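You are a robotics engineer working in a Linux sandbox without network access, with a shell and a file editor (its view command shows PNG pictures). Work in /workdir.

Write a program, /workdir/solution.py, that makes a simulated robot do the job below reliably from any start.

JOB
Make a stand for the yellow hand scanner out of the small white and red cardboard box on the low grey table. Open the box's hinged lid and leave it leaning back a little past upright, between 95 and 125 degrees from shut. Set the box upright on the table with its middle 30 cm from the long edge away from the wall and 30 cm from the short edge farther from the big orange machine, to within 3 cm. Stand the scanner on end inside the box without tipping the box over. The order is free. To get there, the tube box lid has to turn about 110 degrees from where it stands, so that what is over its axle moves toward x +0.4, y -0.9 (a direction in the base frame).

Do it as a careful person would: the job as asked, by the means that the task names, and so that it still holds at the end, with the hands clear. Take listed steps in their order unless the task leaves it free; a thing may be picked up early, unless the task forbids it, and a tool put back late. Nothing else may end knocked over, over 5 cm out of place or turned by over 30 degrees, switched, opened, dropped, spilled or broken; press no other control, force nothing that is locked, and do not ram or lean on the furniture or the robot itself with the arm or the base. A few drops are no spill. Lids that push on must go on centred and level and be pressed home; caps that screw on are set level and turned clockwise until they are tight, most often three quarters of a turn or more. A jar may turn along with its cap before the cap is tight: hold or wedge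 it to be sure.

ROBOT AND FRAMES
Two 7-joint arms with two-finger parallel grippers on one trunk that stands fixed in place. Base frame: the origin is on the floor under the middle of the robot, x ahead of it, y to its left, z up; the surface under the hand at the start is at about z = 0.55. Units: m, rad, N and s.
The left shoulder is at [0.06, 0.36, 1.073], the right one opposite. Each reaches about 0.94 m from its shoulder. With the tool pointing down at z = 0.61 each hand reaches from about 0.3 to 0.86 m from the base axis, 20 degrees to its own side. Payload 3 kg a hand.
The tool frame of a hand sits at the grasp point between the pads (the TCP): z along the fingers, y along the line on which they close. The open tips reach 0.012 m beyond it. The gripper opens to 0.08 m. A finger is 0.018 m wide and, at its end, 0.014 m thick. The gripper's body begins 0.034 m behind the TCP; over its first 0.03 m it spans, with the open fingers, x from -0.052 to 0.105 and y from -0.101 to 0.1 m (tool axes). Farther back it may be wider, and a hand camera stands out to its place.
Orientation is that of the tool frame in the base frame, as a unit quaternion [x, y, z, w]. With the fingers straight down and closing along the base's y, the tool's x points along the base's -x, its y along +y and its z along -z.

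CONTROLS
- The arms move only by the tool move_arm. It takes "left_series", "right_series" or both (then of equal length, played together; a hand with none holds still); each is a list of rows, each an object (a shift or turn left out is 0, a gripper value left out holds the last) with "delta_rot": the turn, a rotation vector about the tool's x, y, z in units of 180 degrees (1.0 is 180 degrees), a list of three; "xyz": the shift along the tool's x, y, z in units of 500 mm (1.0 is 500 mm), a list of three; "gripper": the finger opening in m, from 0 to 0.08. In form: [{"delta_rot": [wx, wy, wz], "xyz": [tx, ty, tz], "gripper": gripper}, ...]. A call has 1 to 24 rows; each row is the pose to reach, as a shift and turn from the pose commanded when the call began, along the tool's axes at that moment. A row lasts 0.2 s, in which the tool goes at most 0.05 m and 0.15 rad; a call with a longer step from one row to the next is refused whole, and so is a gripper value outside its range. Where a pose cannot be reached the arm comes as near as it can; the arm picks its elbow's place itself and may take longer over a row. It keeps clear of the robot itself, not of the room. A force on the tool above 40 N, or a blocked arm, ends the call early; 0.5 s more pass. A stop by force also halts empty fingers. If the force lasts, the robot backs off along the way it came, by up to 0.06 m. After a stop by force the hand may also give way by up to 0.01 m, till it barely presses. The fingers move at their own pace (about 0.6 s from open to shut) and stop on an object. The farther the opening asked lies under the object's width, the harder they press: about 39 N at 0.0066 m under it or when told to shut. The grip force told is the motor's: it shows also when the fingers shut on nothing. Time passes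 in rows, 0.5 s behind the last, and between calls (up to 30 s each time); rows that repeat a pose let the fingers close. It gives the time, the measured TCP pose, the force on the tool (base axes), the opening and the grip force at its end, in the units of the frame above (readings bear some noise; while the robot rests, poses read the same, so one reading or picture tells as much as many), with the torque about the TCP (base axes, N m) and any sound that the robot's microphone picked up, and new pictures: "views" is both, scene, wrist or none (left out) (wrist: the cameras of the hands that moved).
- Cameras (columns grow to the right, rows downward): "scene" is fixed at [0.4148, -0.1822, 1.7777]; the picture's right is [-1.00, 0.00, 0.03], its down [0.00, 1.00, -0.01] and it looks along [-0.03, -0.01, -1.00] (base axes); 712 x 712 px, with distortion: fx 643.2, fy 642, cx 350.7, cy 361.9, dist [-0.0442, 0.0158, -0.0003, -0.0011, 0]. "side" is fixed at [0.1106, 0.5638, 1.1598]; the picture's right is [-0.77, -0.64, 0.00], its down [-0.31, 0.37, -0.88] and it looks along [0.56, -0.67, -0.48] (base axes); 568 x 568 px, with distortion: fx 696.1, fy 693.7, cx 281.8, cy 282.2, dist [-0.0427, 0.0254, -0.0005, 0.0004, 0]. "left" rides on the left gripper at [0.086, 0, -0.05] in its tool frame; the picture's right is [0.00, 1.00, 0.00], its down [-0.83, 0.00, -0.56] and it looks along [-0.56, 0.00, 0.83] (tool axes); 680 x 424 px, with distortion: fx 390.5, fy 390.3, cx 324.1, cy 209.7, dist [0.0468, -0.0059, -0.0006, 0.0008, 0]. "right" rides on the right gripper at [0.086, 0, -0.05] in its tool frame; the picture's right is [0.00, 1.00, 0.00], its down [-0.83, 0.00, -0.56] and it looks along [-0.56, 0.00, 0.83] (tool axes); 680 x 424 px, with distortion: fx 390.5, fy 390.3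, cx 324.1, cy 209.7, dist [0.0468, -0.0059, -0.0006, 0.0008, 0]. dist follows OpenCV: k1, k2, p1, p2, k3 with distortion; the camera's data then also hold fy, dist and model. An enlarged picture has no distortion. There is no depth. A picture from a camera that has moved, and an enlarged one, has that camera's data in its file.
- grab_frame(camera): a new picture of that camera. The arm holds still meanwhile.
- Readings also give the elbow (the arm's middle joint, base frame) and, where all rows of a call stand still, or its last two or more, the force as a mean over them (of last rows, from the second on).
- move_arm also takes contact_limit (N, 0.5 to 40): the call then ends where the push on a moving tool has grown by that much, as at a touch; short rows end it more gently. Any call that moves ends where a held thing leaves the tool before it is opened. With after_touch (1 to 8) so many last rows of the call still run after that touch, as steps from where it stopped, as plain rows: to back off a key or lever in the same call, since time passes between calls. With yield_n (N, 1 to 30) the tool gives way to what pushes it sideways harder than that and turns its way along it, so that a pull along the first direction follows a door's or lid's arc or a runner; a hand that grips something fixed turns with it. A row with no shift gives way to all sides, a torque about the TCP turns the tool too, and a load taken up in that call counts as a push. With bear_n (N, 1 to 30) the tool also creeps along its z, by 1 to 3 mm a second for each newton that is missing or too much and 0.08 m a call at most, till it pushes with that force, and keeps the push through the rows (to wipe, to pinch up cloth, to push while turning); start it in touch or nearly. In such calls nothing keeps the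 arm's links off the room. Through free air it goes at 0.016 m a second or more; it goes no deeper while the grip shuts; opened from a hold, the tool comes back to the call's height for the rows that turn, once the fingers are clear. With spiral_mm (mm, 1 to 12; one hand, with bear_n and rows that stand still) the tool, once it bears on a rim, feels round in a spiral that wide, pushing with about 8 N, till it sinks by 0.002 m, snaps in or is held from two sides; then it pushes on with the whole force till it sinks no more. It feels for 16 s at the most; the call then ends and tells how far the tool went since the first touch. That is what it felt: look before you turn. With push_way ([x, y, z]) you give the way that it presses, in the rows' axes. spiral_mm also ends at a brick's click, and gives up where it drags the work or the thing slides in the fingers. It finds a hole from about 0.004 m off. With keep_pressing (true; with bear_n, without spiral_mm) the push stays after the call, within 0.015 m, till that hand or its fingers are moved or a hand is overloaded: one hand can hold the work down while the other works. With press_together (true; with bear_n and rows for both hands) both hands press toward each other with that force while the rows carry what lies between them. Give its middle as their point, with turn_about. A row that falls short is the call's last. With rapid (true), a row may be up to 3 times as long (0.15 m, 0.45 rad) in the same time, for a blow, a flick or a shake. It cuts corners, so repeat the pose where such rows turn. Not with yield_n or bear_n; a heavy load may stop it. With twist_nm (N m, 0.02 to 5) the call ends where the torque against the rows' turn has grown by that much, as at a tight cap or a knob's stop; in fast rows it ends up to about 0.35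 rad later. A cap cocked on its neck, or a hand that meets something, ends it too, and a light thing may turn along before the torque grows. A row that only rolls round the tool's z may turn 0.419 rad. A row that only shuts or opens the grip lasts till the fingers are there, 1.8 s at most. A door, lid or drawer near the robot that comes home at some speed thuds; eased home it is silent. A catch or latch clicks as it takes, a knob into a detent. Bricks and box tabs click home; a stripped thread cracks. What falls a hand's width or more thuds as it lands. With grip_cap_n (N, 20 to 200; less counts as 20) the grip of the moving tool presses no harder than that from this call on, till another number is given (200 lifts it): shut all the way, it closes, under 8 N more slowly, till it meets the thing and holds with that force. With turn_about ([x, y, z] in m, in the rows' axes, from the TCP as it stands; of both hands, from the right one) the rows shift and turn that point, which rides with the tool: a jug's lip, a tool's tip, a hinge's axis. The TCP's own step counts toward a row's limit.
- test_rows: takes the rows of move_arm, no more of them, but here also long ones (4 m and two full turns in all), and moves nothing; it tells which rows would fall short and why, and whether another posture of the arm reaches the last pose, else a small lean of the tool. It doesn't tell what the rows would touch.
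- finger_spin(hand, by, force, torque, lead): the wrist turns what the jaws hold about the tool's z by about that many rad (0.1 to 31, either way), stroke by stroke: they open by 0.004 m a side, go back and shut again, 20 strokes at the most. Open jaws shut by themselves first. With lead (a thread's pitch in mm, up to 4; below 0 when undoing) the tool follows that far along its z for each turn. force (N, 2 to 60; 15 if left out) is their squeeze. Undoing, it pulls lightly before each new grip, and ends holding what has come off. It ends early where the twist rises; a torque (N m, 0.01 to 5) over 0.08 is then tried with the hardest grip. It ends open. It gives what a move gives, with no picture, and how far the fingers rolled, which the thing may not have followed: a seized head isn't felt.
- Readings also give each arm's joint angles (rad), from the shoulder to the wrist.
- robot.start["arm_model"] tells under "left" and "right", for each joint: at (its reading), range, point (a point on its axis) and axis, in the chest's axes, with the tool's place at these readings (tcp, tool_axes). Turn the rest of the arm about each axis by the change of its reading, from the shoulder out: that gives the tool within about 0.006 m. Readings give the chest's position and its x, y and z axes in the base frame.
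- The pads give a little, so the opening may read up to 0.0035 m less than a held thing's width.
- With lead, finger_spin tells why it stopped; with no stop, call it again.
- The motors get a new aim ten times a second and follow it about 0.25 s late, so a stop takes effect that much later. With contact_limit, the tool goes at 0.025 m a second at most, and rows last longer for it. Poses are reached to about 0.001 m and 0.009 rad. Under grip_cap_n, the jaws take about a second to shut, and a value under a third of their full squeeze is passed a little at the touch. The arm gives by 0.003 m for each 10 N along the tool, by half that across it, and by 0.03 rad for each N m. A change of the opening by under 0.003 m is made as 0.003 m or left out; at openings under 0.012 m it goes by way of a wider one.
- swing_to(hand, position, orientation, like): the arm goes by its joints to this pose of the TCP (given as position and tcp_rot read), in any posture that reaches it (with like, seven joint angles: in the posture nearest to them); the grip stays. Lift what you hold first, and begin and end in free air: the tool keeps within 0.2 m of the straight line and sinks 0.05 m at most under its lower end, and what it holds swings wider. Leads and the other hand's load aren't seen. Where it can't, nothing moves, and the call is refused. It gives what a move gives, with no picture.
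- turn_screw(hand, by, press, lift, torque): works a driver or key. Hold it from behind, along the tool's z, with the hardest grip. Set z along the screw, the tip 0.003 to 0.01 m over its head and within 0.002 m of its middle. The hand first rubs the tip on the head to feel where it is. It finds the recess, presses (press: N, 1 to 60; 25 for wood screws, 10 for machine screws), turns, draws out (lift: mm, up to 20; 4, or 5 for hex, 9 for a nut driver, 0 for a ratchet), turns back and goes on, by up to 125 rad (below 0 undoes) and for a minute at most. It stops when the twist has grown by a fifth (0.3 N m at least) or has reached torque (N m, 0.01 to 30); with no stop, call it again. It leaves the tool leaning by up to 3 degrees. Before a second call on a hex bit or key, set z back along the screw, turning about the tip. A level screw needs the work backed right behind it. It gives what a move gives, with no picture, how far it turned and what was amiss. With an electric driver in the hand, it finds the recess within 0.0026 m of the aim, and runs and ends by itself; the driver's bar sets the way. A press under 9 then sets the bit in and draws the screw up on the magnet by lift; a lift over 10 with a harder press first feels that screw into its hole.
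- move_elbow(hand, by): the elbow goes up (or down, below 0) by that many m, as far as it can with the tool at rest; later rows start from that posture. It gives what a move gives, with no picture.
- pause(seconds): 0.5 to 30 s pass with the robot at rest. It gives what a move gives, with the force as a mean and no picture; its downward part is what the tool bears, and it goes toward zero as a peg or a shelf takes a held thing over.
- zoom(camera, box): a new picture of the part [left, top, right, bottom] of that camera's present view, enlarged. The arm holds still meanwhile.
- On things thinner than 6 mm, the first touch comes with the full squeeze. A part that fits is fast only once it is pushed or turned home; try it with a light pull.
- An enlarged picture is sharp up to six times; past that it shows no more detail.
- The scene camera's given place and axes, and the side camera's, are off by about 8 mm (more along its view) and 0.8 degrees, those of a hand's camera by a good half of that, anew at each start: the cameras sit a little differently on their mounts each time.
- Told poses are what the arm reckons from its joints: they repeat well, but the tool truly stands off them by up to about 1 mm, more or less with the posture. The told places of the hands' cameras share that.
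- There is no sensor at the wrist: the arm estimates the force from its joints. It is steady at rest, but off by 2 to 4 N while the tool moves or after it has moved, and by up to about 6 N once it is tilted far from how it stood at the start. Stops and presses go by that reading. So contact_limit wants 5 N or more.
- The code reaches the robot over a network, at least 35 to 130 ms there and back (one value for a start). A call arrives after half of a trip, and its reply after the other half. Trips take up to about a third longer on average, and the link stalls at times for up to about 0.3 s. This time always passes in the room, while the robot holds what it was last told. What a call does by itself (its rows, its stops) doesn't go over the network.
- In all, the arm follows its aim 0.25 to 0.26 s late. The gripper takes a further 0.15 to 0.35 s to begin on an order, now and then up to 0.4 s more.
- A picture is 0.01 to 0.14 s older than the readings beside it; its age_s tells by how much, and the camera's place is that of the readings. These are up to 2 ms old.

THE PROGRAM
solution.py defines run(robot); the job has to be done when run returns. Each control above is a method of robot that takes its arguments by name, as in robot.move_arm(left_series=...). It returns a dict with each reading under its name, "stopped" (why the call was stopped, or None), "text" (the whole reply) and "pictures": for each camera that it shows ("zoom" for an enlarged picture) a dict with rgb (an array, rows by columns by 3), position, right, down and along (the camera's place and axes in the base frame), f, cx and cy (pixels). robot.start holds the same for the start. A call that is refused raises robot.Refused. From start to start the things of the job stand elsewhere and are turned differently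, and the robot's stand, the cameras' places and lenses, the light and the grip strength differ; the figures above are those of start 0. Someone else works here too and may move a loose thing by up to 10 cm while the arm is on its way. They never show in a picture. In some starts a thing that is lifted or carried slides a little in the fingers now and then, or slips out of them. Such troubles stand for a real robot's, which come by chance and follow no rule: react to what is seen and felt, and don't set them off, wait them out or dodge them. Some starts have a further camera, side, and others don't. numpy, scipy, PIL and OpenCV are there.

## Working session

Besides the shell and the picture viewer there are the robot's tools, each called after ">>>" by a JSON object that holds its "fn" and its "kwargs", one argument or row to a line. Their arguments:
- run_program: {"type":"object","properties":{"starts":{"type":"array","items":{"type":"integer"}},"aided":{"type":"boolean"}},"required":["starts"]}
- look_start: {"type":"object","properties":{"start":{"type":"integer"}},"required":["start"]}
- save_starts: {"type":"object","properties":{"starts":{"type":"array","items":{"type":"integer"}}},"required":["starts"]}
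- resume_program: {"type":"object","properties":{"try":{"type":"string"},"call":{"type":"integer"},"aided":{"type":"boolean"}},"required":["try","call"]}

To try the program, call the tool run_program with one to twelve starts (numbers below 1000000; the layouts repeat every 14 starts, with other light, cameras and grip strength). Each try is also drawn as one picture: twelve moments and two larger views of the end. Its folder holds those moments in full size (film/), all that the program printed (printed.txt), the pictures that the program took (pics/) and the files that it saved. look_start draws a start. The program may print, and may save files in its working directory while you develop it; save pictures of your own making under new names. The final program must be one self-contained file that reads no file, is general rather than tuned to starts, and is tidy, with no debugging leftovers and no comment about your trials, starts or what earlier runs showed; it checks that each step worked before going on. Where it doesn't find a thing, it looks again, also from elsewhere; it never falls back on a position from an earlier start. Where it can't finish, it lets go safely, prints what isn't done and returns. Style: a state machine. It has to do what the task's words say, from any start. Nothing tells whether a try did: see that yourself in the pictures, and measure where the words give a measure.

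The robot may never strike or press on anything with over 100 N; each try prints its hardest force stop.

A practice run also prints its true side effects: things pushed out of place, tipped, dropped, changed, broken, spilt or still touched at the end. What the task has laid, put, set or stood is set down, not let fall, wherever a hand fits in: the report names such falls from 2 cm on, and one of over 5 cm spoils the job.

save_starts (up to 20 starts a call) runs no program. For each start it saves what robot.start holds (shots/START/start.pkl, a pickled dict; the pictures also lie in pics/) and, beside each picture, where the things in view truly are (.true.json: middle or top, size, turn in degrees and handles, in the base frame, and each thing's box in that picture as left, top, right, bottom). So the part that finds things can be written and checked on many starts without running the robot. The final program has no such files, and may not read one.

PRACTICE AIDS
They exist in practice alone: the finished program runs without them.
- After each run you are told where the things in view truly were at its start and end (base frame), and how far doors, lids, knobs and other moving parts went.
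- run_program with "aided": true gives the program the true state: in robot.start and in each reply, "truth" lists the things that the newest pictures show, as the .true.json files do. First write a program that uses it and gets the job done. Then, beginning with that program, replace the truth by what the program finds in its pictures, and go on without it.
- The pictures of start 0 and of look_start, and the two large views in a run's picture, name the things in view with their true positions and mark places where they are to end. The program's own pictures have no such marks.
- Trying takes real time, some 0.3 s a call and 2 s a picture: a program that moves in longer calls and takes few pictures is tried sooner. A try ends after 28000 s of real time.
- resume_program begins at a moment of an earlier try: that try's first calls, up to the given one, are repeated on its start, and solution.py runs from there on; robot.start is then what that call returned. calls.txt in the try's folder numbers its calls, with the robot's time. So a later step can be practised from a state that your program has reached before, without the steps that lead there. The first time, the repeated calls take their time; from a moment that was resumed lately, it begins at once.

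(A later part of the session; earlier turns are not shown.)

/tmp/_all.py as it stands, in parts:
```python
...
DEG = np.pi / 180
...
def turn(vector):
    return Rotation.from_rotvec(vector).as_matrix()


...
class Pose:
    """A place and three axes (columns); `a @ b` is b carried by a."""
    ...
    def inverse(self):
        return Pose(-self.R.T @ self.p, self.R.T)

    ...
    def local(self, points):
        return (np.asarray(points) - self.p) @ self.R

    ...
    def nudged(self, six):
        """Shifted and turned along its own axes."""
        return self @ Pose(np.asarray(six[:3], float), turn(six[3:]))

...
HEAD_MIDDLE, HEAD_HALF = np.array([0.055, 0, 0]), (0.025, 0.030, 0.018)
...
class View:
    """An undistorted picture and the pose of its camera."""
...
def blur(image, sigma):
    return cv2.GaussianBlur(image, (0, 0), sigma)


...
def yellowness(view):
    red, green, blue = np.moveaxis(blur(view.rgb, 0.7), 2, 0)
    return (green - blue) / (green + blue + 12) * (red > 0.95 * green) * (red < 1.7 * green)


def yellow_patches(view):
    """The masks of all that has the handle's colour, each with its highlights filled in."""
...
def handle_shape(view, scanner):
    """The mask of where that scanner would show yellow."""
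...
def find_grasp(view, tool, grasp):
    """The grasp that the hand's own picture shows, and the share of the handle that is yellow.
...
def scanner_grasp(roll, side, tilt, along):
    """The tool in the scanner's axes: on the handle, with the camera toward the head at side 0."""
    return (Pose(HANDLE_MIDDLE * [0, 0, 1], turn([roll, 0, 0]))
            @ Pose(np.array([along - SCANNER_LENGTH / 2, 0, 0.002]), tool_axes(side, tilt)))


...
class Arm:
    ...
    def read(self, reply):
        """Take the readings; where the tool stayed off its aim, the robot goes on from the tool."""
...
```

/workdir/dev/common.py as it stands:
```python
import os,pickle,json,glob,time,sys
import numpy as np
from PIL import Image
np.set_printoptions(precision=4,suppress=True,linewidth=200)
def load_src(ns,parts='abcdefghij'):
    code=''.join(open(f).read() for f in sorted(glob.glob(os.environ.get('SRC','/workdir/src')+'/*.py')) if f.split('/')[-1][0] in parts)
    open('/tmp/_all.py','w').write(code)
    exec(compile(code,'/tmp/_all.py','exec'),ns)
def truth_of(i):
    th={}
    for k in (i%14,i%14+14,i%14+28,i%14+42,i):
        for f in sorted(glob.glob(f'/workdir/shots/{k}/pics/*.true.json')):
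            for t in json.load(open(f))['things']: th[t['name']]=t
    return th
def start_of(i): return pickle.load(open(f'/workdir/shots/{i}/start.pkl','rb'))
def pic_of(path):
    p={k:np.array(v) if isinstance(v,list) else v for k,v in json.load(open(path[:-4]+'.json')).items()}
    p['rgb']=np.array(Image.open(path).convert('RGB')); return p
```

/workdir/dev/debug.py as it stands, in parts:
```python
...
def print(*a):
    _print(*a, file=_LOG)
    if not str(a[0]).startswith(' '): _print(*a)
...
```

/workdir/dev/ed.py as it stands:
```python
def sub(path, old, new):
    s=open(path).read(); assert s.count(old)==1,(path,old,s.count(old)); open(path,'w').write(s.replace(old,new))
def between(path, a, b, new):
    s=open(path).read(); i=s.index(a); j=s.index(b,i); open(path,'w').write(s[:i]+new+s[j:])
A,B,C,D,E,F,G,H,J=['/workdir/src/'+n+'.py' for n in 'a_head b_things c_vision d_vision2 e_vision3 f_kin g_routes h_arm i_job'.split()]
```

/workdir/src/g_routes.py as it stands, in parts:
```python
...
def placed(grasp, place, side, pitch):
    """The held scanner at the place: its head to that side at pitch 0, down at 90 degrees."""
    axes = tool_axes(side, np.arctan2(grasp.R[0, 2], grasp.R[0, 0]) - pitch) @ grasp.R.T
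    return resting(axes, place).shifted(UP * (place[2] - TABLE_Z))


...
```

View /workdir/view/a.png

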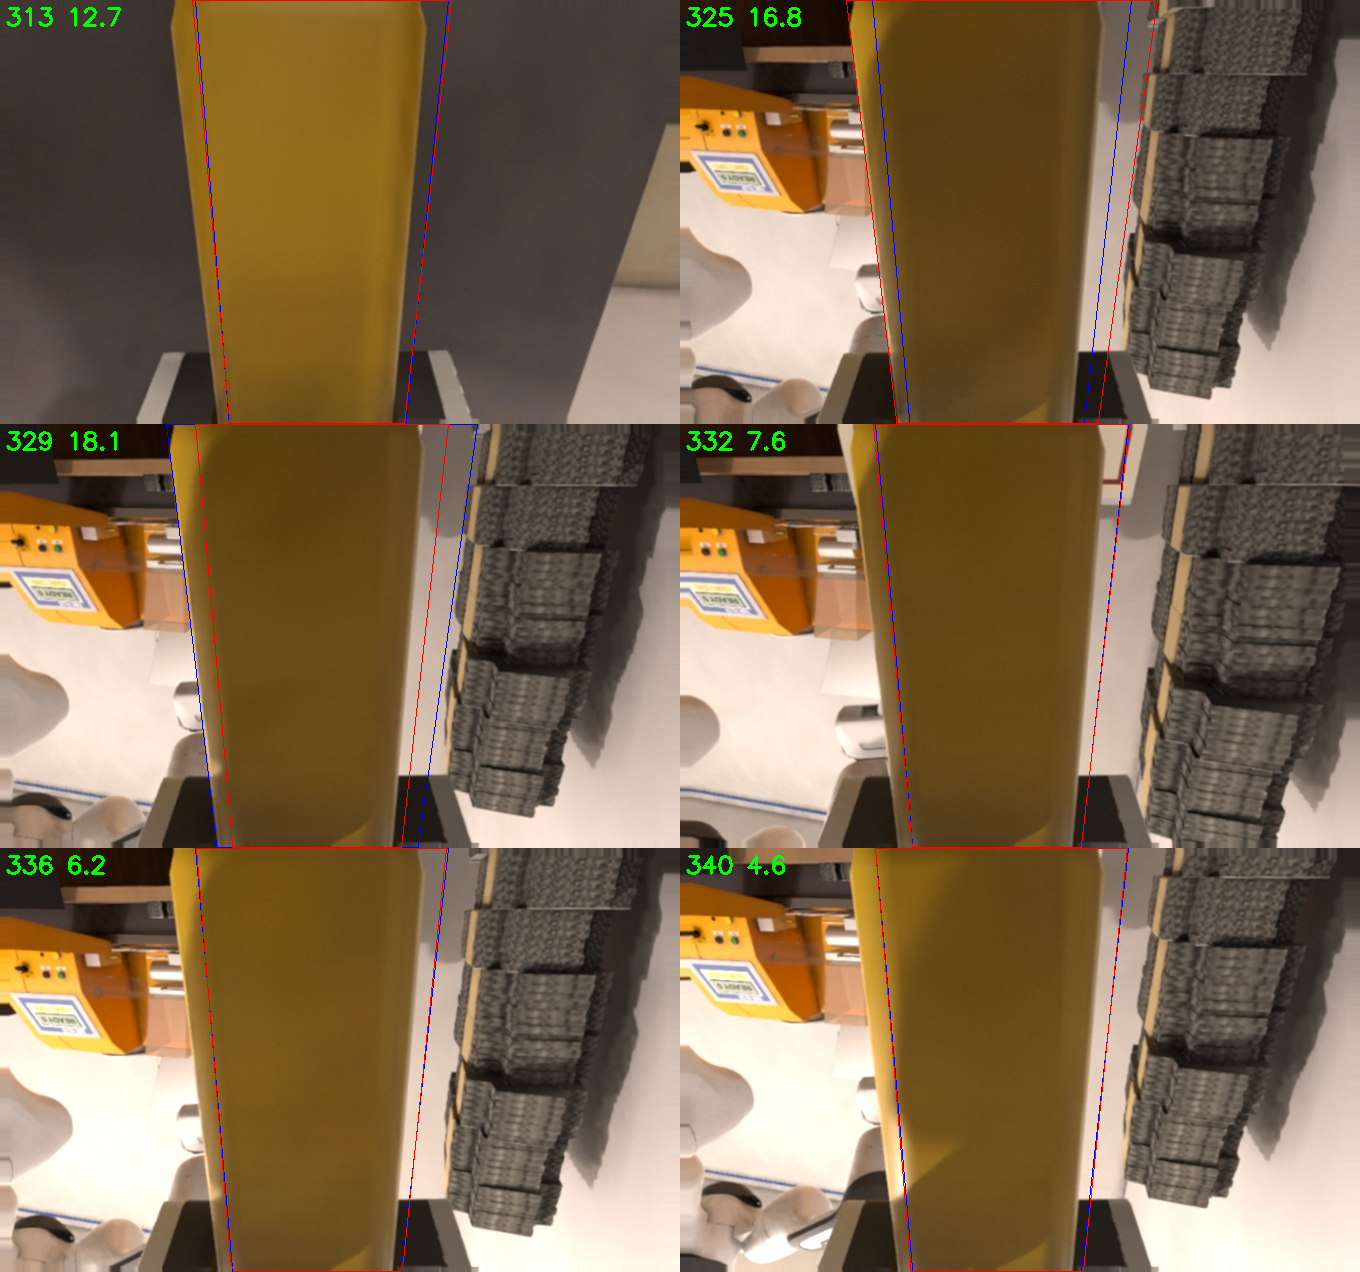

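```bash
cd /workdir && cat > dev/held_all.py <<'EOF'
import sys, glob, time
sys.path.insert(0,'dev')
from common import *
load_src(globals())
holds=[]
for d in sorted(glob.glob('runs/0*')):
    if int(d[5:8])<13: continue
    cur=[]
    for f in sorted(glob.glob(d+'/pics/*_left.png')+glob.glob(d+'/pics/*_right.png')):
        im=np.array(Image.open(f).convert('RGB'))[-60:].astype(np.float32)
        r,g,b=np.moveaxis(cv2.GaussianBlur(im,(0,0),1),2,0)
        y=((g-b)/(g+b+12)*(r>0.95*g)*(r<1.7*g))>0.21
        w=y[-40:-10,220:430].sum(1).mean()
        # closed fingers: dark pads near x=195 and x=455
        hand=f[-8:-4]
        held=w>110
        if held: cur.append(f)
        elif cur and hand==cur[-1][-8:-4]: holds.append(cur); cur=[]
    if cur: holds.append(cur)
pickle.dump(holds,open('/tmp/holds.pkl','wb'))
print(len(holds),sum(map(len,holds)))
for h in holds: print(h[0][5:16],[int(f.split('/')[-1][:3]) for f in h])
EOF
python3 dev/held_all.py | tail -130 | cut -c1-110
```

```text
112 300
013_start14 [126, 133, 136]
013_start15 [93, 99, 102]
013_start16 [98, 104, 107]
013_start17 [88, 95, 98]
013_start18 [90]
013_start18 [150, 157, 160]
013_start19 [96, 106, 109]
013_start20 [99, 106, 109]
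013_start20 [229, 237, 240]
013_start21 [121, 128, 131]
013_start22 [148, 155, 158]
013_start23 [115, 124, 127]
013_start24 [89, 96, 99]
013_start25 [109]
014_start26 [121]
014_start26 [184, 185, 190]
014_start26 [249, 257, 260]
014_start27 [84]
014_start27 [121, 129, 132]
014_start28 [112]
014_start28 [178]
014_start29 [93, 99]
014_start30 [99]
014_start31 [89]
014_start32 [90]
014_start32 [118, 128, 131]
014_start33 [112]
014_start33 [138, 148, 154, 157]
015_start34 [114, 122]
015_start35 [133]
015_start35 [168, 176, 179]
015_start36 [155]
015_start36 [179, 186, 189]
015_start37 [101]
015_start37 [139, 148, 151]
015_start38 [102, 110]
015_start39 [106]
015_start39 [199, 200, 208]
015_start39 [266, 273, 276]
015_start40 [121]
015_start40 [214, 221, 224]
015_start41 [104, 115]
016_start42 [175, 183, 186]
016_start43 [90, 91, 98]
016_start43 [152, 162, 165]
016_start44 [152, 160, 163]
016_start45 [197, 205, 208]
016_start46 [67, 68, 75]
016_start46 [122, 132, 135]
017_start60 [90, 101, 104]
017_start61 [96, 106, 110]
017_start62 [138, 146, 149]
017_start63 [125, 132, 136]
017_start64 [157, 165, 168]
017_start65 [89, 98, 101]
017_start66 [87, 95, 98]
017_start67 [88, 96, 100]
017_start68 [126, 134, 137]
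017_start69 [84, 93, 97]
017_start70 [99, 109, 112]
017_start71 [94, 101, 104]
019_start62 [121, 128, 132]
023_start72 [117, 125, 128]
023_start73 [89, 97, 100]
023_start74 [90, 101, 104]
023_start75 [96]
023_start75 [123, 133, 136]
023_start76 [114]
023_start76 [155]
023_start76 [218, 227, 232, 235]
023_start77 [121, 129, 132]
023_start78 [148, 155, 158]
023_start79 [101]
023_start79 [130, 138, 141]
023_start80 [88, 96, 99]
023_start81 [90]
023_start82 [121, 129, 132]
023_start83 [104]
030_start62 [137]
030_start62 [256]
030_start62 [277, 286, 289]
030_start73 [87]
030_start73 [127]
030_start73 [149, 152]
030_start75 [124]
030_start75 [174, 175, 179]
030_start75 [222, 236, 239]
030_start76 [101]
030_start76 [123]
030_start76 [152]
030_start76 [174, 187, 190]
030_start79 [88, 104, 108, 112, 116, 120]
030_start83 [84]
031_start84 [129]
031_start84 [163]
031_start84 [193, 194, 199]
031_start84 [288]
031_start84 [313, 325, 329, 332, 336, 340, 343, 348, 352, 355, 359, 363, 366, 370, 374, 377, 382, 387, 390, 39
031_start85 [108, 118, 121]
031_start86 [146, 147, 156]
031_start86 [177, 190, 193]
031_start87 [131, 145, 148]
031_start88 [126, 141, 144]
031_start89 [118, 133, 137]
031_start90 [101, 116, 119]
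031_start91 [121, 133, 137]
031_start92 [175]
031_start92 [196, 197, 203]
031_start92 [230, 237, 240]
031_start93 [87, 103, 107]
031_start94 [87, 98, 101]
031_start95 [89]
```

```bash
cd /workdir && cat > dev/t_seq.py <<'EOF'
import sys, glob, time
sys.path.insert(0,'dev')
from common import *
load_src(globals())
holds=pickle.load(open('/tmp/holds.pkl','rb'))
st=start_of(0)
tool0=Pose(np.array(st['left_position']),Rotation.from_quat(st['left_tcp_rot']).as_matrix())
cam=tool0.inverse()@View(st['pictures']['left']).told
tl=lambda g:np.arctan2(g.R[0,2],g.R[0,0])/DEG
def mount_of(f):
    d=os.path.dirname(os.path.dirname(f)); hand=f.split('_')[-1][:-4]
    if os.path.exists(d+'/views.pkl'):
        for v in pickle.load(open(d+'/views.pkl','rb'))[::-1]:
            for h,p,R,m in v[4]:
                if h==hand and m is not None: return m
    return np.zeros(6)
def first_grasp(v,tool):
    tilt=np.arcsin(min(1,np.hypot(*tool.R[:2,2])))/DEG
    y=yellowness(v)>0.21
    def iou(g):
        return max((lambda s:(s&y).sum()/(s|y).sum())(handle_shape(v,tool.nudged([0,dy,0,0,0,0])@g.inverse())) for dy in (-0.002,0,0.002))
    t=min((32,45,22,15,8,-6),key=lambda t:abs(t-tilt))
    return max((scanner_grasp(r*np.pi/2,0,t*DEG,al) for r in (0,2,1,3) for al in (0.025,)),key=iou)
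def evaluate(h):
    mount=mount_of(h[0]); out=[]; g=None
    for f in h[:9]:
        v=View(pic_of(f),mount); tool=v.told@cam.inverse()
        if g is None: g=g0=first_grasp(v,tool)
        g2,m=find_grasp(v,tool,g)
        ends=[HEAD_MIDDLE,-HEAD_MIDDLE]
        slip=np.linalg.norm(g2.local(ends)-g.local(ends),axis=1).max()
        out.append((int(f.split('/')[-1][:3]),slip*1000,m,tl(g2)-tl(g),1000*(g2.p-g.p)))
        if m>0.75 and slip>0.008: g=g2
    return h[0][5:16],round(tl(g0)),np.round(g0.R[2,2],1),out
if __name__=='__main__':
    from multiprocessing import Pool
    cv2.setNumThreads(1)
    t=time.time()
    with Pool(2) as p: R=p.map(evaluate,[h for h in holds if len(h)>1],1)
    pickle.dump(R,open(sys.argv[1],'wb'))
    later=[o[1] for r in R for o in r[3][1:]]
    print('time',time.time()-t,'later checks',len(later),'over 8:',sum(s>8 for s in later),'pct',np.percentile(later,[50,80,90]))
    for name,t0,rz,out in R:
        if max(o[1] for o in out)>7: print(name,t0,rz,' | '.join(f'{o[0]}: {o[1]:.0f} m{o[2]:.2f} t{o[3]:.0f} x{o[4][0]:.0f} z{o[4][2]:.0f}' for o in out))
EOF
OMP_NUM_THREADS=1 python3 dev/t_seq.py /tmp/seq_old.pkl
```

```text
time 57.27900409698486 later checks 160 over 8: 17 pct [4.4244 6.1065 8.1799]
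013_start17 32 -0.8 88: 4 m0.97 t1 x-1 z2 | 95: 7 m0.92 t2 x-1 z3 | 98: 8 m0.91 t3 x-1 z2
013_start18 32 0.8 150: 4 m0.98 t-1 x-2 z-3 | 157: 6 m0.98 t-2 x-1 z-6 | 160: 7 m0.98 t-2 x-2 z-7
013_start20 32 -0.8 99: 3 m0.97 t0 x-0 z2 | 106: 65 m0.96 t27 x-12 z9 | 109: 0 m0.96 t0 x0 z-0
013_start20 45 -0.0 229: 22 m0.96 t-14 x-2 z0 | 237: 4 m0.97 t2 x-1 z0 | 240: 4 m0.97 t2 x-1 z0
014_start26 32 -0.8 249: 1 m0.98 t0 x1 z-0 | 257: 9 m0.95 t4 x1 z-0 | 260: 2 m0.97 t-2 x-0 z2
014_start27 32 -0.0 121: 19 m0.98 t-10 x0 z0 | 129: 3 m0.95 t1 x-1 z0 | 132: 3 m0.96 t1 x-0 z0
014_start33 8 -1.0 138: 4 m0.98 t1 x-1 z1 | 148: 12 m0.91 t5 x-1 z2 | 154: 1 m0.90 t-0 x-0 z0 | 157: 1 m0.91 t0 x-0 z0
015_start40 32 0.8 214: 4 m0.98 t0 x3 z-2 | 221: 6 m0.98 t-0 x2 z-6 | 224: 7 m0.97 t2 x1 z-3
016_start43 22 0.9 90: 31 m0.77 t2 x30 z-0 | 91: 1 m0.77 t-1 x-0 z-0 | 98: 6 m0.77 t4 x1 z0
016_start46 22 -0.9 67: 8 m0.58 t2 x-6 z2 | 68: 8 m0.58 t2 x-6 z2 | 75: 8 m0.57 t2 x-6 z1
017_start62 22 -0.9 138: 10 m0.86 t-1 x1 z-8 | 146: 3 m0.83 t-2 x-2 z2 | 149: 7 m0.73 t-2 x-2 z-3
017_start65 15 1.0 89: 19 m0.69 t1 x-18 z7 | 98: 13 m0.64 t1 x-11 z7 | 101: 8 m0.64 t1 x3 z7
017_start68 32 -0.8 126: 17 m0.95 t-5 x-5 z17 | 134: 0 m0.91 t0 x0 z0 | 137: 44 m0.68 t-19 x0 z-6
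017_start70 22 -0.9 99: 11 m0.96 t1 x-6 z-9 | 109: 3 m0.90 t1 x1 z0 | 112: 2 m0.91 t-1 x0 z2
017_start71 22 -0.9 94: 8 m0.96 t-1 x6 z-3 | 101: 27 m0.74 t-14 x-0 z-0 | 104: 8 m0.90 t-1 x6 z-3
023_start76 22 0.9 218: 13 m0.98 t-6 x-9 z-3 | 227: 6 m0.93 t1 x-1 z-4 | 232: 8 m0.93 t1 x-6 z-3 | 235: 2 m0.95 t-2 x2 z-1
023_start82 32 -0.8 121: 8 m0.98 t1 x-6 z4 | 129: 10 m0.97 t-1 x-7 z8 | 132: 0 m0.97 t-0 x0 z0
030_start73 45 0.7 149: 43 m0.93 t-29 x-1 z-13 | 152: 0 m0.92 t-0 x0 z-0
030_start79 15 -1.0 88: 4 m0.97 t-3 x0 z4 | 104: 3 m0.89 t-2 x0 z3 | 108: 5 m0.87 t-5 x-0 z5 | 112: 3 m0.88 t-0 x1 z2 | 116: 3 m0.88 t-0 x1 z3 | 120: 12 m0.89 t-12 x-1 z12
031_start84 8 -1.0 193: 35 m0.81 t-6 x26 z-13 | 194: 1 m0.82 t1 x1 z-0 | 199: 1 m0.80 t1 x1 z-0
031_start84 15 1.0 313: 23 m0.99 t-0 x-23 z2 | 325: 14 m0.78 t3 x5 z14 | 329: 3 m0.77 t-1 x-2 z-1 | 332: 14 m0.96 t-3 x-3 z-15 | 336: 13 m0.78 t2 x3 z14 | 340: 3 m0.80 t-1 x-3 z-2 | 343: 13 m0.96 t-2 x-2 z-14 | 348: 15 m0.81 t-2 x7 z9 | 352: 8 m0.77 t4 x-5 z6
031_start85 22 -0.9 108: 6 m0.85 t1 x1 z-6 | 118: 5 m0.84 t2 x1 z-5 | 121: 10 m0.77 t0 x0 z-10
031_start87 22 -0.9 131: 8 m0.97 t-1 x-3 z-5 | 145: 6 m0.93 t1 x-2 z-6 | 148: 6 m0.93 t0 x-3 z-5
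031_start90 22 -0.9 101: 8 m0.94 t-3 x-1 z8 | 116: 7 m0.90 t-4 x-2 z2 | 119: 3 m0.89 t0 x-1 z-2
031_start91 8 -1.0 121: 8 m0.97 t1 x-1 z-8 | 133: 0 m0.94 t0 x0 z0 | 137: 0 m0.92 t0 x0 z0
031_start92 45 -0.0 196: 72 m0.89 t34 x-4 z0 | 197: 3 m0.91 t-2 x-0 z0 | 203: 6 m0.89 t-3 x-0 z0
031_start92 45 -0.0 230: 13 m0.97 t-0 x-9 z0 | 237: 14 m0.85 t-1 x7 z-0 | 240: 1 m0.87 t-0 x0 z0
```

```bash
cd /workdir && cp -r src dev/src_v3 && cat > dev/t_seq2.py <<'EOF'
import sys
exec(open('dev/t_seq.py').read().split("if __name__")[0])
PRI_A,PRI_Z,PRI_T,EDGE,PEN=eval(sys.argv[1])
def find_grasp(view, tool, grasp):
    yellow = yellowness(view) > 0.21
    light = np.log(blur(view.rgb, 1.0) + 12)
    edges = np.tanh(np.linalg.norm(np.roll(light, 2, 1) - np.roll(light, -2, 1), axis=2) / 0.4)
    tilt=np.arctan2(grasp.R[0, 2], grasp.R[0, 0])
    def change(slip):
        return Pose(turn([0, slip[3] - tilt, 0]) @ slip[:3], turn([0, slip[3], 0]))
    def shape(slip):
        return handle_shape(view, tool @ change(slip) @ grasp.inverse())
    def score(slip):
        inside = shape(slip)
        rim = inside != np.roll(inside, 1, 1)
        return (np.sum((1+PEN) * yellow[inside] - PEN) + EDGE * edges[rim].sum()
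                - np.abs(slip) @ [PRI_A, 0, PRI_Z, PRI_T])
    slip = max(np.array(list(product((0, -0.012, 0.012, 0.024), (0,-0.003,0.003), (0, -0.008, 0.008),
                                     np.arange(-90, 31, 10) * DEG))), key=score)
    steps = np.array(list(product((0, -1, 1), repeat=4))) * [0.004, 0.001, 0.004, 4 * DEG]
    for _ in range(10):
        better = max((near for near in slip + steps if abs(near[1]) < 0.0051), key=score)
        slip, steps = better, steps / (2 if np.all(better == slip) else 1)
    return grasp @ change(slip*[1,0,1,1]).inverse(), yellow[shape(slip)].mean()
sys.argv[1]='/tmp/seq_new.pkl'
exec("if __name__"+open('dev/t_seq.py').read().split("if __name__")[1])
EOF
OMP_NUM_THREADS=1 python3 dev/t_seq2.py "(2e5,1e5,0,25,0.5)"
```

```text
time 71.13632440567017 later checks 160 over 8: 11 pct [4.0663 6.0916 7.6787]
013_start20 32 -0.8 99: 4 m0.97 t2 x0 z1 | 106: 66 m0.96 t28 x-13 z9 | 109: 0 m0.96 t-0 x0 z0
013_start20 45 -0.0 229: 23 m0.96 t-15 x-2 z0 | 237: 2 m0.96 t1 x0 z0 | 240: 0 m0.94 t0 x0 z0
014_start26 32 -0.8 249: 1 m0.98 t-1 x1 z0 | 257: 7 m0.98 t2 x0 z3 | 260: 7 m0.98 t2 x0 z3
014_start27 32 -0.0 121: 19 m0.98 t-10 x0 z0 | 129: 3 m0.95 t1 x-1 z0 | 132: 3 m0.96 t1 x-1 z0
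014_start33 8 -1.0 138: 4 m0.98 t1 x-1 z1 | 148: 13 m0.91 t6 x-1 z1 | 154: 1 m0.90 t-0 x-0 z0 | 157: 0 m0.91 t0 x-0 z-0
015_start40 32 0.8 214: 4 m0.97 t1 x2 z-2 | 221: 8 m0.98 t1 x0 z-5 | 224: 6 m0.98 t-1 x2 z-6
016_start42 22 -0.9 175: 4 m0.96 t-2 x2 z0 | 183: 12 m0.95 t-11 x0 z8 | 186: 8 m0.92 t7 x1 z-6
016_start43 22 0.9 90: 77 m0.61 t43 x0 z4 | 91: 77 m0.61 t43 x0 z4 | 98: 33 m0.77 t6 x31 z-0
016_start46 22 -0.9 67: 7 m0.58 t1 x-6 z2 | 68: 8 m0.57 t2 x-5 z1 | 75: 10 m0.56 t4 x-4 z1
017_start62 22 -0.9 138: 9 m0.93 t-3 x-0 z-4 | 146: 1 m0.88 t-1 x-1 z1 | 149: 0 m0.89 t0 x0 z0
017_start65 15 1.0 89: 5 m0.72 t0 x4 z4 | 98: 11 m0.62 t1 x4 z10 | 101: 10 m0.62 t1 x3 z9
017_start68 32 -0.8 126: 13 m0.97 t0 x-5 z12 | 134: 3 m0.93 t2 x-1 z0 | 137: 3 m0.94 t2 x-1 z0
017_start70 22 -0.9 99: 10 m0.97 t-0 x-7 z-7 | 109: 0 m0.91 t0 x0 z-0 | 112: 1 m0.92 t-0 x-0 z1
017_start71 22 -0.9 94: 7 m0.96 t-0 x5 z-4 | 101: 8 m0.91 t-2 x5 z-2 | 104: 6 m0.91 t0 x5 z-2
023_start72 32 -0.8 117: 5 m0.97 t-2 x0 z5 | 125: 7 m0.95 t1 x1 z6 | 128: 7 m0.95 t1 x0 z6
023_start76 22 0.9 218: 9 m0.98 t-6 x-1 z-3 | 227: 5 m0.93 t0 x-1 z-4 | 232: 5 m0.93 t1 x-1 z-3 | 235: 6 m0.95 t1 x-1 z-4
023_start82 32 -0.8 121: 8 m0.98 t1 x-6 z3 | 129: 8 m0.94 t1 x-6 z3 | 132: 8 m0.95 t1 x-6 z4
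030_start73 45 0.7 149: 45 m0.93 t-30 x0 z-13 | 152: 1 m0.93 t1 x0 z0
031_start84 8 -1.0 193: 187 m0.93 t126 x4 z-12 | 194: 3 m0.94 t1 x0 z0 | 199: 3 m0.92 t1 x2 z0
031_start86 8 -1.0 146: 6 m0.97 t-0 x-2 z6 | 147: 6 m0.97 t-0 x-2 z6 | 156: 8 m0.95 t2 x-1 z4
031_start86 45 -0.7 177: 5 m0.93 t-2 x-4 z3 | 190: 9 m0.94 t-4 x-4 z8 | 193: 1 m0.93 t-1 x0 z0
031_start90 22 -0.9 101: 6 m0.97 t0 x-1 z6 | 116: 8 m0.93 t-1 x-1 z8 | 119: 8 m0.94 t-0 x-1 z8
031_start91 8 -1.0 121: 7 m0.97 t0 x-1 z-7 | 133: 13 m0.94 t-6 x-3 z-1 | 137: 2 m0.93 t2 x1 z-2
031_start92 45 -0.0 196: 66 m0.92 t29 x0 z0 | 197: 0 m0.92 t0 x0 z0 | 203: 1 m0.89 t0 x0 z0
031_start92 45 -0.0 230: 12 m0.97 t-0 x-8 z0 | 237: 1 m0.97 t-1 x0 z0 | 240: 2 m0.98 t-2 x0 z0
```

```bash
cd /workdir && cat > dev/t_iou.py <<'EOF'
import sys
exec(open('dev/t_seq.py').read().split("if __name__")[0])
R=pickle.load(open('/tmp/seq_new.pkl','rb'))
rows=[]
for h,r in zip([h for h in holds if len(h)>1],R):
    ms=[]
    for f in h[:9]:
        v=View(pic_of(f)); ps=yellow_patches(v)
        ps=[p for p in ps if p[380:410,260:390].any()]
        ms.append(max(ps,key=np.sum) if ps else np.zeros((424,680),bool))
    for k in range(1,len(ms)):
        rows.append(((ms[0]&ms[k]).sum()/(ms[0]|ms[k]).sum(),r[0],r[3][k][0],r[3][k][1],r[3][k][3],h[0],h[k]))
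rows.sort()
print(np.percentile([r[0] for r in rows],[5,10,20,50]))
for r in rows:
    if r[0]<0.9 or r[3]>7: print('%.3f %s %d slip %.0f t %.0f'%r[:5])
ims=[]
for name,n in (('016_start42',183),('014_start33',148),('031_start91',133),('031_start86',190)):
    r=[r for r in rows if r[1]==name and r[2]==n][0]
    ims.append(np.hstack([cv2.imread(r[5]),cv2.imread(r[6])]))
cv2.imwrite('view/a.png',cv2.resize(np.vstack(ims),None,fx=0.7,fy=0.7,interpolation=cv2.INTER_AREA))
EOF
python3 dev/t_iou.py
```

```text
[0.7176 0.7752 0.8284 0.8967]
0.000 030_start79 112 slip 2 t -1
0.369 023_start77 132 slip 5 t 0
0.600 013_start20 109 slip 0 t -0
0.618 013_start20 106 slip 66 t 28
0.673 031_start91 137 slip 2 t 2
0.677 023_start78 158 slip 5 t 2
0.690 017_start68 137 slip 3 t 2
0.709 013_start22 155 slip 5 t 3
0.718 016_start44 163 slip 3 t 1
0.739 013_start15 102 slip 2 t 0
0.748 017_start68 134 slip 3 t 2
0.761 014_start33 157 slip 0 t 0
0.762 016_start43 165 slip 4 t 1
0.764 016_start45 205 slip 4 t -1
0.767 031_start91 133 slip 13 t -6
0.770 014_start33 154 slip 1 t -0
0.776 023_start78 155 slip 5 t 1
0.783 015_start36 186 slip 3 t 1
0.791 016_start44 160 slip 4 t -2
0.792 014_start29 99 slip 4 t -0
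0.793 017_start64 168 slip 7 t 2
0.794 013_start22 158 slip 5 t 1
0.801 015_start39 276 slip 3 t 1
0.808 013_start14 136 slip 3 t -1
0.811 016_start43 162 slip 1 t -0
0.813 031_start85 118 slip 2 t 2
0.813 015_start36 189 slip 3 t 1
0.818 014_start33 148 slip 13 t 6
0.818 017_start64 165 slip 5 t 1
0.819 017_start63 136 slip 2 t -0
0.822 015_start39 273 slip 2 t -1
0.826 017_start67 100 slip 4 t 2
0.829 017_start71 104 slip 6 t 0
0.831 013_start14 133 slip 3 t -1
0.832 031_start85 121 slip 3 t -1
0.843 016_start42 186 slip 8 t 7
0.844 023_start77 129 slip 4 t 1
0.850 016_start42 183 slip 12 t -11
0.852 017_start60 101 slip 4 t 0
0.858 030_start79 108 slip 3 t -0
0.859 017_start71 101 slip 8 t -2
0.862 013_start23 127 slip 3 t 0
0.862 017_start67 96 slip 4 t 2
0.862 015_start34 122 slip 7 t 1
0.863 015_start41 115 slip 4 t 2
0.864 031_start87 148 slip 6 t 0
0.868 030_start79 120 slip 3 t -0
0.868 017_start63 132 slip 2 t 0
0.869 015_start38 110 slip 3 t 2
0.874 013_start21 131 slip 6 t 1
0.878 013_start17 95 slip 7 t 3
0.878 031_start87 145 slip 5 t 0
0.879 013_start23 124 slip 4 t -1
0.881 031_start89 137 slip 5 t 2
0.882 013_start15 99 slip 2 t 0
0.883 031_start84 199 slip 3 t 1
0.884 023_start76 227 slip 5 t 0
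0.884 015_start40 224 slip 6 t -1
0.885 016_start45 208 slip 4 t -0
0.885 031_start89 133 slip 5 t 2
0.885 031_start84 336 slip 2 t 0
0.886 013_start24 99 slip 4 t 1
0.886 030_start79 104 slip 2 t -1
0.886 023_start76 235 slip 6 t 1
0.890 013_start17 98 slip 6 t 2
0.891 023_start76 232 slip 5 t 1
0.891 017_start66 98 slip 6 t 1
0.892 031_start94 101 slip 3 t 1
0.892 017_start65 101 slip 10 t 1
0.892 017_start60 104 slip 4 t 0
0.893 014_start26 260 slip 7 t 2
0.893 014_start32 128 slip 4 t 1
0.893 014_start32 131 slip 4 t 2
0.893 031_start93 107 slip 3 t 1
0.893 030_start79 116 slip 3 t -1
0.894 015_start40 221 slip 8 t 1
0.894 023_start73 97 slip 4 t 1
0.895 016_start46 132 slip 4 t -0
0.895 023_start75 136 slip 5 t 3
0.896 031_start93 103 slip 4 t 2
0.898 023_start82 132 slip 8 t 1
0.898 023_start82 129 slip 8 t 1
0.899 023_start75 133 slip 6 t 3
0.905 014_start26 257 slip 7 t 2
0.908 017_start65 98 slip 11 t 1
0.910 031_start86 190 slip 9 t -4
0.920 016_start43 98 slip 33 t 6
0.939 016_start46 75 slip 10 t 4
0.944 031_start90 116 slip 8 t -1
0.947 023_start72 125 slip 7 t 1
0.948 031_start90 119 slip 8 t -0
0.957 031_start86 156 slip 8 t 2
0.995 016_start43 91 slip 77 t 43
0.996 016_start46 68 slip 8 t 2
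```

View /workdir/view/a.png

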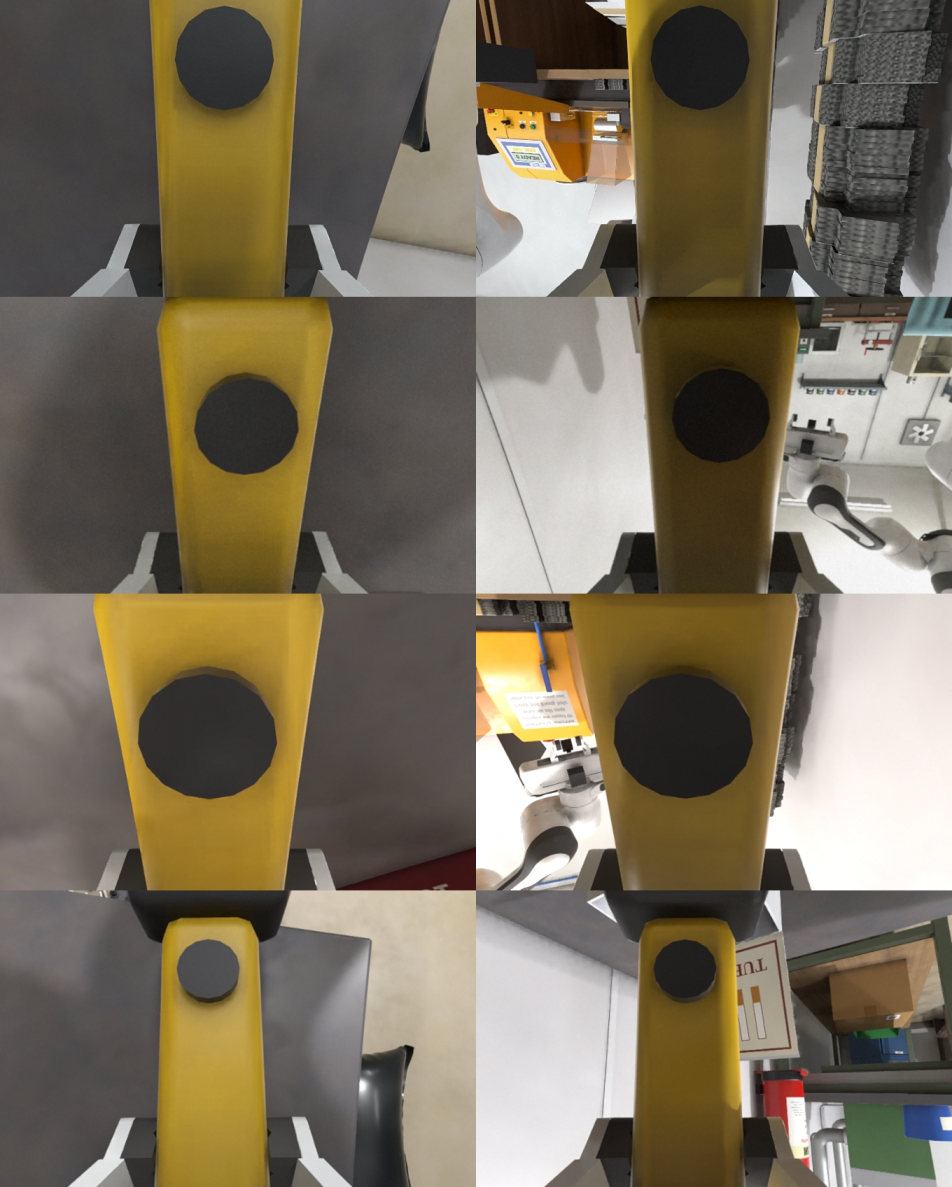

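```bash
cd /workdir && cat > dev/t_seq3.py <<'EOF'
import sys
exec(open('dev/t_seq.py').read().split("if __name__")[0])
PRI_A,SLOPE,CAP,EDGE,PEN=eval(sys.argv[1])
ENDS=np.array([HEAD_MIDDLE,-HEAD_MIDDLE])
def find_grasp(view, tool, grasp):
    yellow = yellowness(view) > 0.21
    light = np.log(blur(view.rgb, 1.0) + 12)
    edges = np.tanh(np.linalg.norm(np.roll(light, 2, 1) - np.roll(light, -2, 1), axis=2) / 0.4)
    tilt=np.arctan2(grasp.R[0, 2], grasp.R[0, 0])
    def change(slip):
        return Pose(turn([0, slip[3] - tilt, 0]) @ slip[:3], turn([0, slip[3], 0]))
    def shape(slip):
        return handle_shape(view, tool @ change(slip) @ grasp.inverse())
    def score(slip):
        inside = shape(slip)
        rim = inside != np.roll(inside, 1, 1)
        size=np.linalg.norm(slip*[1,0,1,0.1])
        return (np.sum((1+PEN) * yellow[inside] - PEN) + EDGE * edges[rim].sum()
                - abs(slip[0]) * PRI_A - min(SLOPE*size,CAP))
    slip = max(np.array(list(product((0, -0.012, 0.012, 0.024), (0,-0.003,0.003), (0, -0.008, 0.008),
                                     np.arange(-90, 31, 10) * DEG))), key=score)
    steps = np.array(list(product((0, -1, 1), repeat=4))) * [0.004, 0.001, 0.004, 4 * DEG]
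    for _ in range(10):
        better = max((near for near in slip + steps if abs(near[1]) < 0.0051), key=score)
        slip, steps = better, steps / (2 if np.all(better == slip) else 1)
    return grasp @ change(slip*[1,0,1,1]).inverse(), yellow[shape(slip)].mean()
sys.argv[1]='/tmp/seq_new3.pkl'
exec("if __name__"+open('dev/t_seq.py').read().split("if __name__")[1])
EOF
OMP_NUM_THREADS=1 python3 dev/t_seq3.py "(1e5,5e5,8000,25,0.5)"; OMP_NUM_THREADS=1 python3 dev/t_seq3.py "(1e5,8e5,12000,25,0.5)"
```

```text
time 70.29740047454834 later checks 160 over 8: 4 pct [3.2233 5.4216 6.7495]
013_start20 32 -0.8 99: 2 m0.97 t0 x-0 z2 | 106: 66 m0.96 t28 x-13 z9 | 109: 0 m0.96 t0 x0 z0
013_start20 45 -0.0 229: 22 m0.97 t-14 x-3 z0 | 237: 0 m0.96 t0 x0 z0 | 240: 0 m0.95 t0 x0 z0
014_start27 32 -0.0 121: 10 m0.98 t-3 x-1 z-0 | 129: 0 m0.94 t0 x0 z0 | 132: 0 m0.94 t0 x0 z0
014_start33 8 -1.0 138: 3 m0.98 t1 x-1 z1 | 148: 11 m0.91 t5 x-1 z2 | 154: 0 m0.90 t0 x-0 z0 | 157: 0 m0.91 t0 x-0 z0
016_start43 22 0.9 90: 30 m0.77 t1 x30 z-1 | 91: 0 m0.77 t0 x0 z0 | 98: 0 m0.76 t0 x0 z0
017_start62 22 -0.9 138: 2 m0.93 t0 x1 z0 | 146: 4 m0.91 t0 x1 z3 | 149: 8 m0.89 t-2 x-0 z-4
017_start65 15 1.0 89: 4 m0.72 t0 x0 z3 | 98: 9 m0.62 t-0 x3 z8 | 101: 9 m0.62 t0 x3 z8
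017_start68 32 -0.8 126: 14 m0.97 t1 x-5 z11 | 134: 1 m0.93 t0 x-0 z1 | 137: 0 m0.93 t0 x0 z0
017_start70 22 -0.9 99: 10 m0.96 t1 x-6 z-8 | 109: 0 m0.91 t0 x0 z0 | 112: 1 m0.91 t0 x-0 z0
017_start71 22 -0.9 94: 8 m0.96 t-2 x5 z-3 | 101: 8 m0.91 t-2 x5 z-2 | 104: 6 m0.91 t0 x5 z-2
023_start72 32 -0.8 117: 5 m0.98 t1 x1 z4 | 125: 8 m0.95 t1 x1 z5 | 128: 7 m0.95 t1 x0 z6
023_start82 32 -0.8 121: 7 m0.97 t1 x-6 z3 | 129: 8 m0.94 t1 x-6 z3 | 132: 8 m0.95 t1 x-6 z3
030_start73 45 0.7 149: 44 m0.93 t-30 x0 z-13 | 152: 0 m0.93 t0 x0 z0
031_start84 8 -1.0 193: 184 m0.92 t126 x8 z-12 | 194: 0 m0.92 t0 x0 z0 | 199: 0 m0.90 t0 x0 z0
031_start86 8 -1.0 146: 6 m0.97 t-0 x-2 z6 | 147: 6 m0.97 t-0 x-2 z6 | 156: 7 m0.95 t1 x-2 z4
031_start91 8 -1.0 121: 7 m0.97 t0 x-1 z-7 | 133: 7 m0.94 t0 x-1 z-7 | 137: 7 m0.92 t0 x-1 z-7
031_start92 45 -0.0 196: 68 m0.92 t29 x-3 z0 | 197: 0 m0.92 t0 x0 z0 | 203: 0 m0.87 t0 x0 z0
031_start92 45 -0.0 230: 11 m0.95 t1 x-8 z0 | 237: 0 m0.94 t0 x0 z0 | 240: 0 m0.95 t0 x0 z0
time 72.28846979141235 later checks 160 over 8: 4 pct [2.8694 4.7966 6.0218]
013_start20 32 -0.8 99: 2 m0.96 t1 x-0 z2 | 106: 66 m0.96 t28 x-13 z9 | 109: 0 m0.96 t0 x0 z0
013_start20 45 -0.0 229: 5 m0.96 t-2 x-2 z-0 | 237: 9 m0.93 t-2 x-3 z-0 | 240: 0 m0.93 t0 x0 z0
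014_start27 32 -0.0 121: 10 m0.98 t-3 x-1 z-0 | 129: 0 m0.94 t0 x0 z0 | 132: 0 m0.94 t0 x0 z0
014_start33 8 -1.0 138: 3 m0.98 t1 x-1 z1 | 148: 10 m0.91 t4 x-1 z3 | 154: 0 m0.90 t0 x0 z0 | 157: 1 m0.92 t0 x0 z1
017_start68 32 -0.8 126: 14 m0.97 t1 x-5 z11 | 134: 0 m0.92 t0 x0 z0 | 137: 0 m0.93 t0 x0 z0
017_start70 22 -0.9 99: 9 m0.96 t0 x-6 z-7 | 109: 0 m0.91 t-0 x-0 z0 | 112: 1 m0.91 t0 x-1 z0
017_start71 22 -0.9 94: 8 m0.96 t-2 x5 z-3 | 101: 8 m0.91 t-2 x5 z-2 | 104: 6 m0.91 t-0 x5 z-2
023_start72 32 -0.8 117: 5 m0.98 t1 x1 z4 | 125: 5 m0.92 t1 x1 z3 | 128: 7 m0.95 t2 x1 z4
023_start82 32 -0.8 121: 7 m0.97 t1 x-6 z3 | 129: 8 m0.94 t1 x-6 z3 | 132: 8 m0.95 t1 x-6 z3
030_start73 45 0.7 149: 44 m0.93 t-30 x0 z-13 | 152: 0 m0.93 t0 x0 z0
031_start84 8 -1.0 193: 184 m0.92 t126 x8 z-12 | 194: 0 m0.92 t0 x0 z0 | 199: 0 m0.90 t0 x0 z0
031_start86 8 -1.0 146: 7 m0.96 t1 x-2 z4 | 147: 7 m0.96 t1 x-2 z4 | 156: 8 m0.95 t2 x-1 z4
031_start90 22 -0.9 101: 6 m0.97 t1 x-1 z5 | 116: 7 m0.92 t0 x-1 z6 | 119: 8 m0.93 t2 x-1 z5
031_start91 8 -1.0 121: 7 m0.97 t-0 x-1 z-7 | 133: 7 m0.94 t0 x-1 z-7 | 137: 8 m0.92 t-0 x-1 z-6
031_start92 45 -0.0 196: 68 m0.92 t29 x-3 z0 | 197: 0 m0.92 t0 x0 z0 | 203: 0 m0.87 t0 x0 z0
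031_start92 45 -0.0 230: 7 m0.94 t0 x-4 z0 | 237: 0 m0.88 t0 x-0 z0 | 240: 6 m0.94 t0 x-4 z0
```

```bash
cd /workdir && cat > /tmp/e.py <<'EOF'
import sys; sys.path.insert(0,'/workdir/dev')
from ed import *
s=open(D).read(); i=s.index('def find_grasp(view, tool, grasp):')
open(D,'w').write(s[:i]+'''def tilt_of(grasp):
    """How far the held scanner's head is turned from the tool's x toward its z."""
    return np.arctan2(grasp.R[0, 2], grasp.R[0, 0])


def find_grasp(view, tool, grasp):
    """The grasp that the hand's own picture shows, and the share of the handle that is yellow.

    A slip is a slide along the handle, a shift sideways (which is only the camera's error), one
    across the handle and a turn between the pads. It must fit clearly better than no slip.
    Glare hides some of the yellow, so the handle's edges count as well.
    """
    yellow = yellowness(view) > 0.21
    light = np.log(blur(view.rgb, 1.0) + 12)
    edges = np.tanh(np.linalg.norm(np.roll(light, 2, 1) - np.roll(light, -2, 1), axis=2) / 0.4)

    def change(slip):
        return Pose(turn([0, slip[3] - tilt_of(grasp), 0]) @ slip[:3], turn([0, slip[3], 0]))

    def shape(slip):
        return handle_shape(view, tool @ change(slip) @ grasp.inverse())

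    def score(slip):
        inside = shape(slip)
        rim = inside != np.roll(inside, 1, 1)
        doubt = 5e5 * min(np.linalg.norm(slip * [1, 0, 1, 0.1]), 0.016) + 1e5 * abs(slip[0])
        return np.sum(1.5 * yellow[inside] - 0.5) + 25 * edges[rim].sum() - doubt

    slip = max(np.array(list(product((0, -0.012, 0.012, 0.024), (0, -0.003, 0.003),
                                     (0, -0.008, 0.008), np.arange(-90, 31, 10) * DEG))), key=score)
    steps = np.array(list(product((0, -1, 1), repeat=4))) * [0.004, 0.001, 0.004, 4 * DEG]
    for _ in range(10):
        better = max((near for near in slip + steps if abs(near[1]) < 0.0051), key=score)
        slip, steps = better, steps / (2 if np.all(better == slip) else 1)
    return grasp @ change(slip * [1, 0, 1, 1]).inverse(), yellow[shape(slip)].mean()


''')
sub(G,"np.arctan2(grasp.R[0, 2], grasp.R[0, 0]) - pitch","tilt_of(grasp) - pitch")
EOF
python3 /tmp/e.py; tail -c 200 dev/src_v3/d_vision2.py | cat -A | tail -4
cat > dev/t_92.py <<'EOF'
import sys
exec(open('dev/t_seq.py').read().split("if __name__")[0])
ims=[]
for d,hand,ns in (('031_start92','left',(175,186)),('013_start20','left',(99,106)),('031_start84','left',(193,199))):
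    fs=[glob.glob(f'runs/{d}/pics/{n:03d}_*.png')[0] for n in ns]
    mount=mount_of(fs[0]); g=None
    for f in fs:
        v=View(pic_of(f),mount); tool=v.told@cam.inverse()
        if g is None: g=first_grasp(v,tool)
        t=time.time(); g2,m=find_grasp(v,tool,g); t=time.time()-t
        print(f,'m %.2f'%m,'tilt %.0f > %.0f'%(tl(g),tl(g2)),g.p,g2.p,'%.2fs'%t)
        im=np.ascontiguousarray(v.rgb[...,::-1]).astype(np.uint8)
        for gg,c in ((g,(255,0,0)),(g2,(0,0,255))):
            cs,_=cv2.findContours(handle_shape(v,tool@gg.inverse()).astype(np.uint8),cv2.RETR_LIST,cv2.CHAIN_APPROX_NONE)
            cv2.drawContours(im,cs,-1,c,2)
        ims.append(im)
cv2.imwrite('view/a.png',cv2.resize(np.vstack([np.hstack(ims[k:k+2]) for k in (0,2,4)]),None,fx=0.7,fy=0.7,interpolation=cv2.INTER_AREA))
EOF
python3 dev/t_92.py; SRC=/workdir/dev/src_v3 python3 -c "
import re;s=open('dev/t_92.py').read().replace('view/a.png','view/b.png');exec(s)"
```

```text
    change = BASE.nudged([slip[0], 0, slip[2], 0, slip[3], 0])$
    return grasp @ change.inverse(), yellow[shape(slip)].mean()$
$
$
runs/031_start92/pics/175_left.png m 0.85 tilt 32 > 32 [-0.055 -0.002 -0.003] [-0.055   0.0023 -0.003 ] 0.52s
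runs/031_start92/pics/186_left.png m 0.64 tilt 32 > 32 [-0.055 -0.002 -0.003] [-0.0548 -0.0023 -0.003 ] 0.53s
runs/013_start20/pics/099_right.png m 0.97 tilt 32 > 32 [-0.055  0.    -0.001] [-0.0551  0.      0.0009] 0.58s
runs/013_start20/pics/106_right.png m 0.96 tilt 32 > 60 [-0.055  0.    -0.001] [-0.0675  0.      0.008 ] 0.57s
runs/031_start84/pics/193_left.png m 0.92 tilt 8 > 134 [-0.055  0.    -0.001] [-0.047  0.    -0.013] 0.48s
runs/031_start84/pics/199_left.png m 0.90 tilt 8 > 134 [-0.055  0.    -0.001] [-0.047  0.    -0.013] 0.44s
runs/031_start92/pics/175_left.png m 0.85 tilt 32 > 32 [-0.055 -0.002 -0.003] [-0.056   0.0025 -0.003 ] 0.38s
runs/031_start92/pics/186_left.png m 0.76 tilt 32 > 37 [-0.055 -0.002 -0.003] [-0.0548 -0.0091 -0.003 ] 0.36s
runs/013_start20/pics/099_right.png m 0.97 tilt 32 > 32 [-0.055  0.    -0.001] [-0.0554  0.      0.0014] 0.41s
runs/013_start20/pics/106_right.png m 0.96 tilt 32 > 59 [-0.055  0.    -0.001] [-0.0675  0.      0.0084] 0.41s
runs/031_start84/pics/193_left.png m 0.81 tilt 8 > 2 [-0.055  0.    -0.001] [-0.0289  0.     -0.0144] 0.40s
runs/031_start84/pics/199_left.png m 0.82 tilt 8 > 6 [-0.055  0.    -0.001] [-0.0253  0.     -0.016 ] 0.41s
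```

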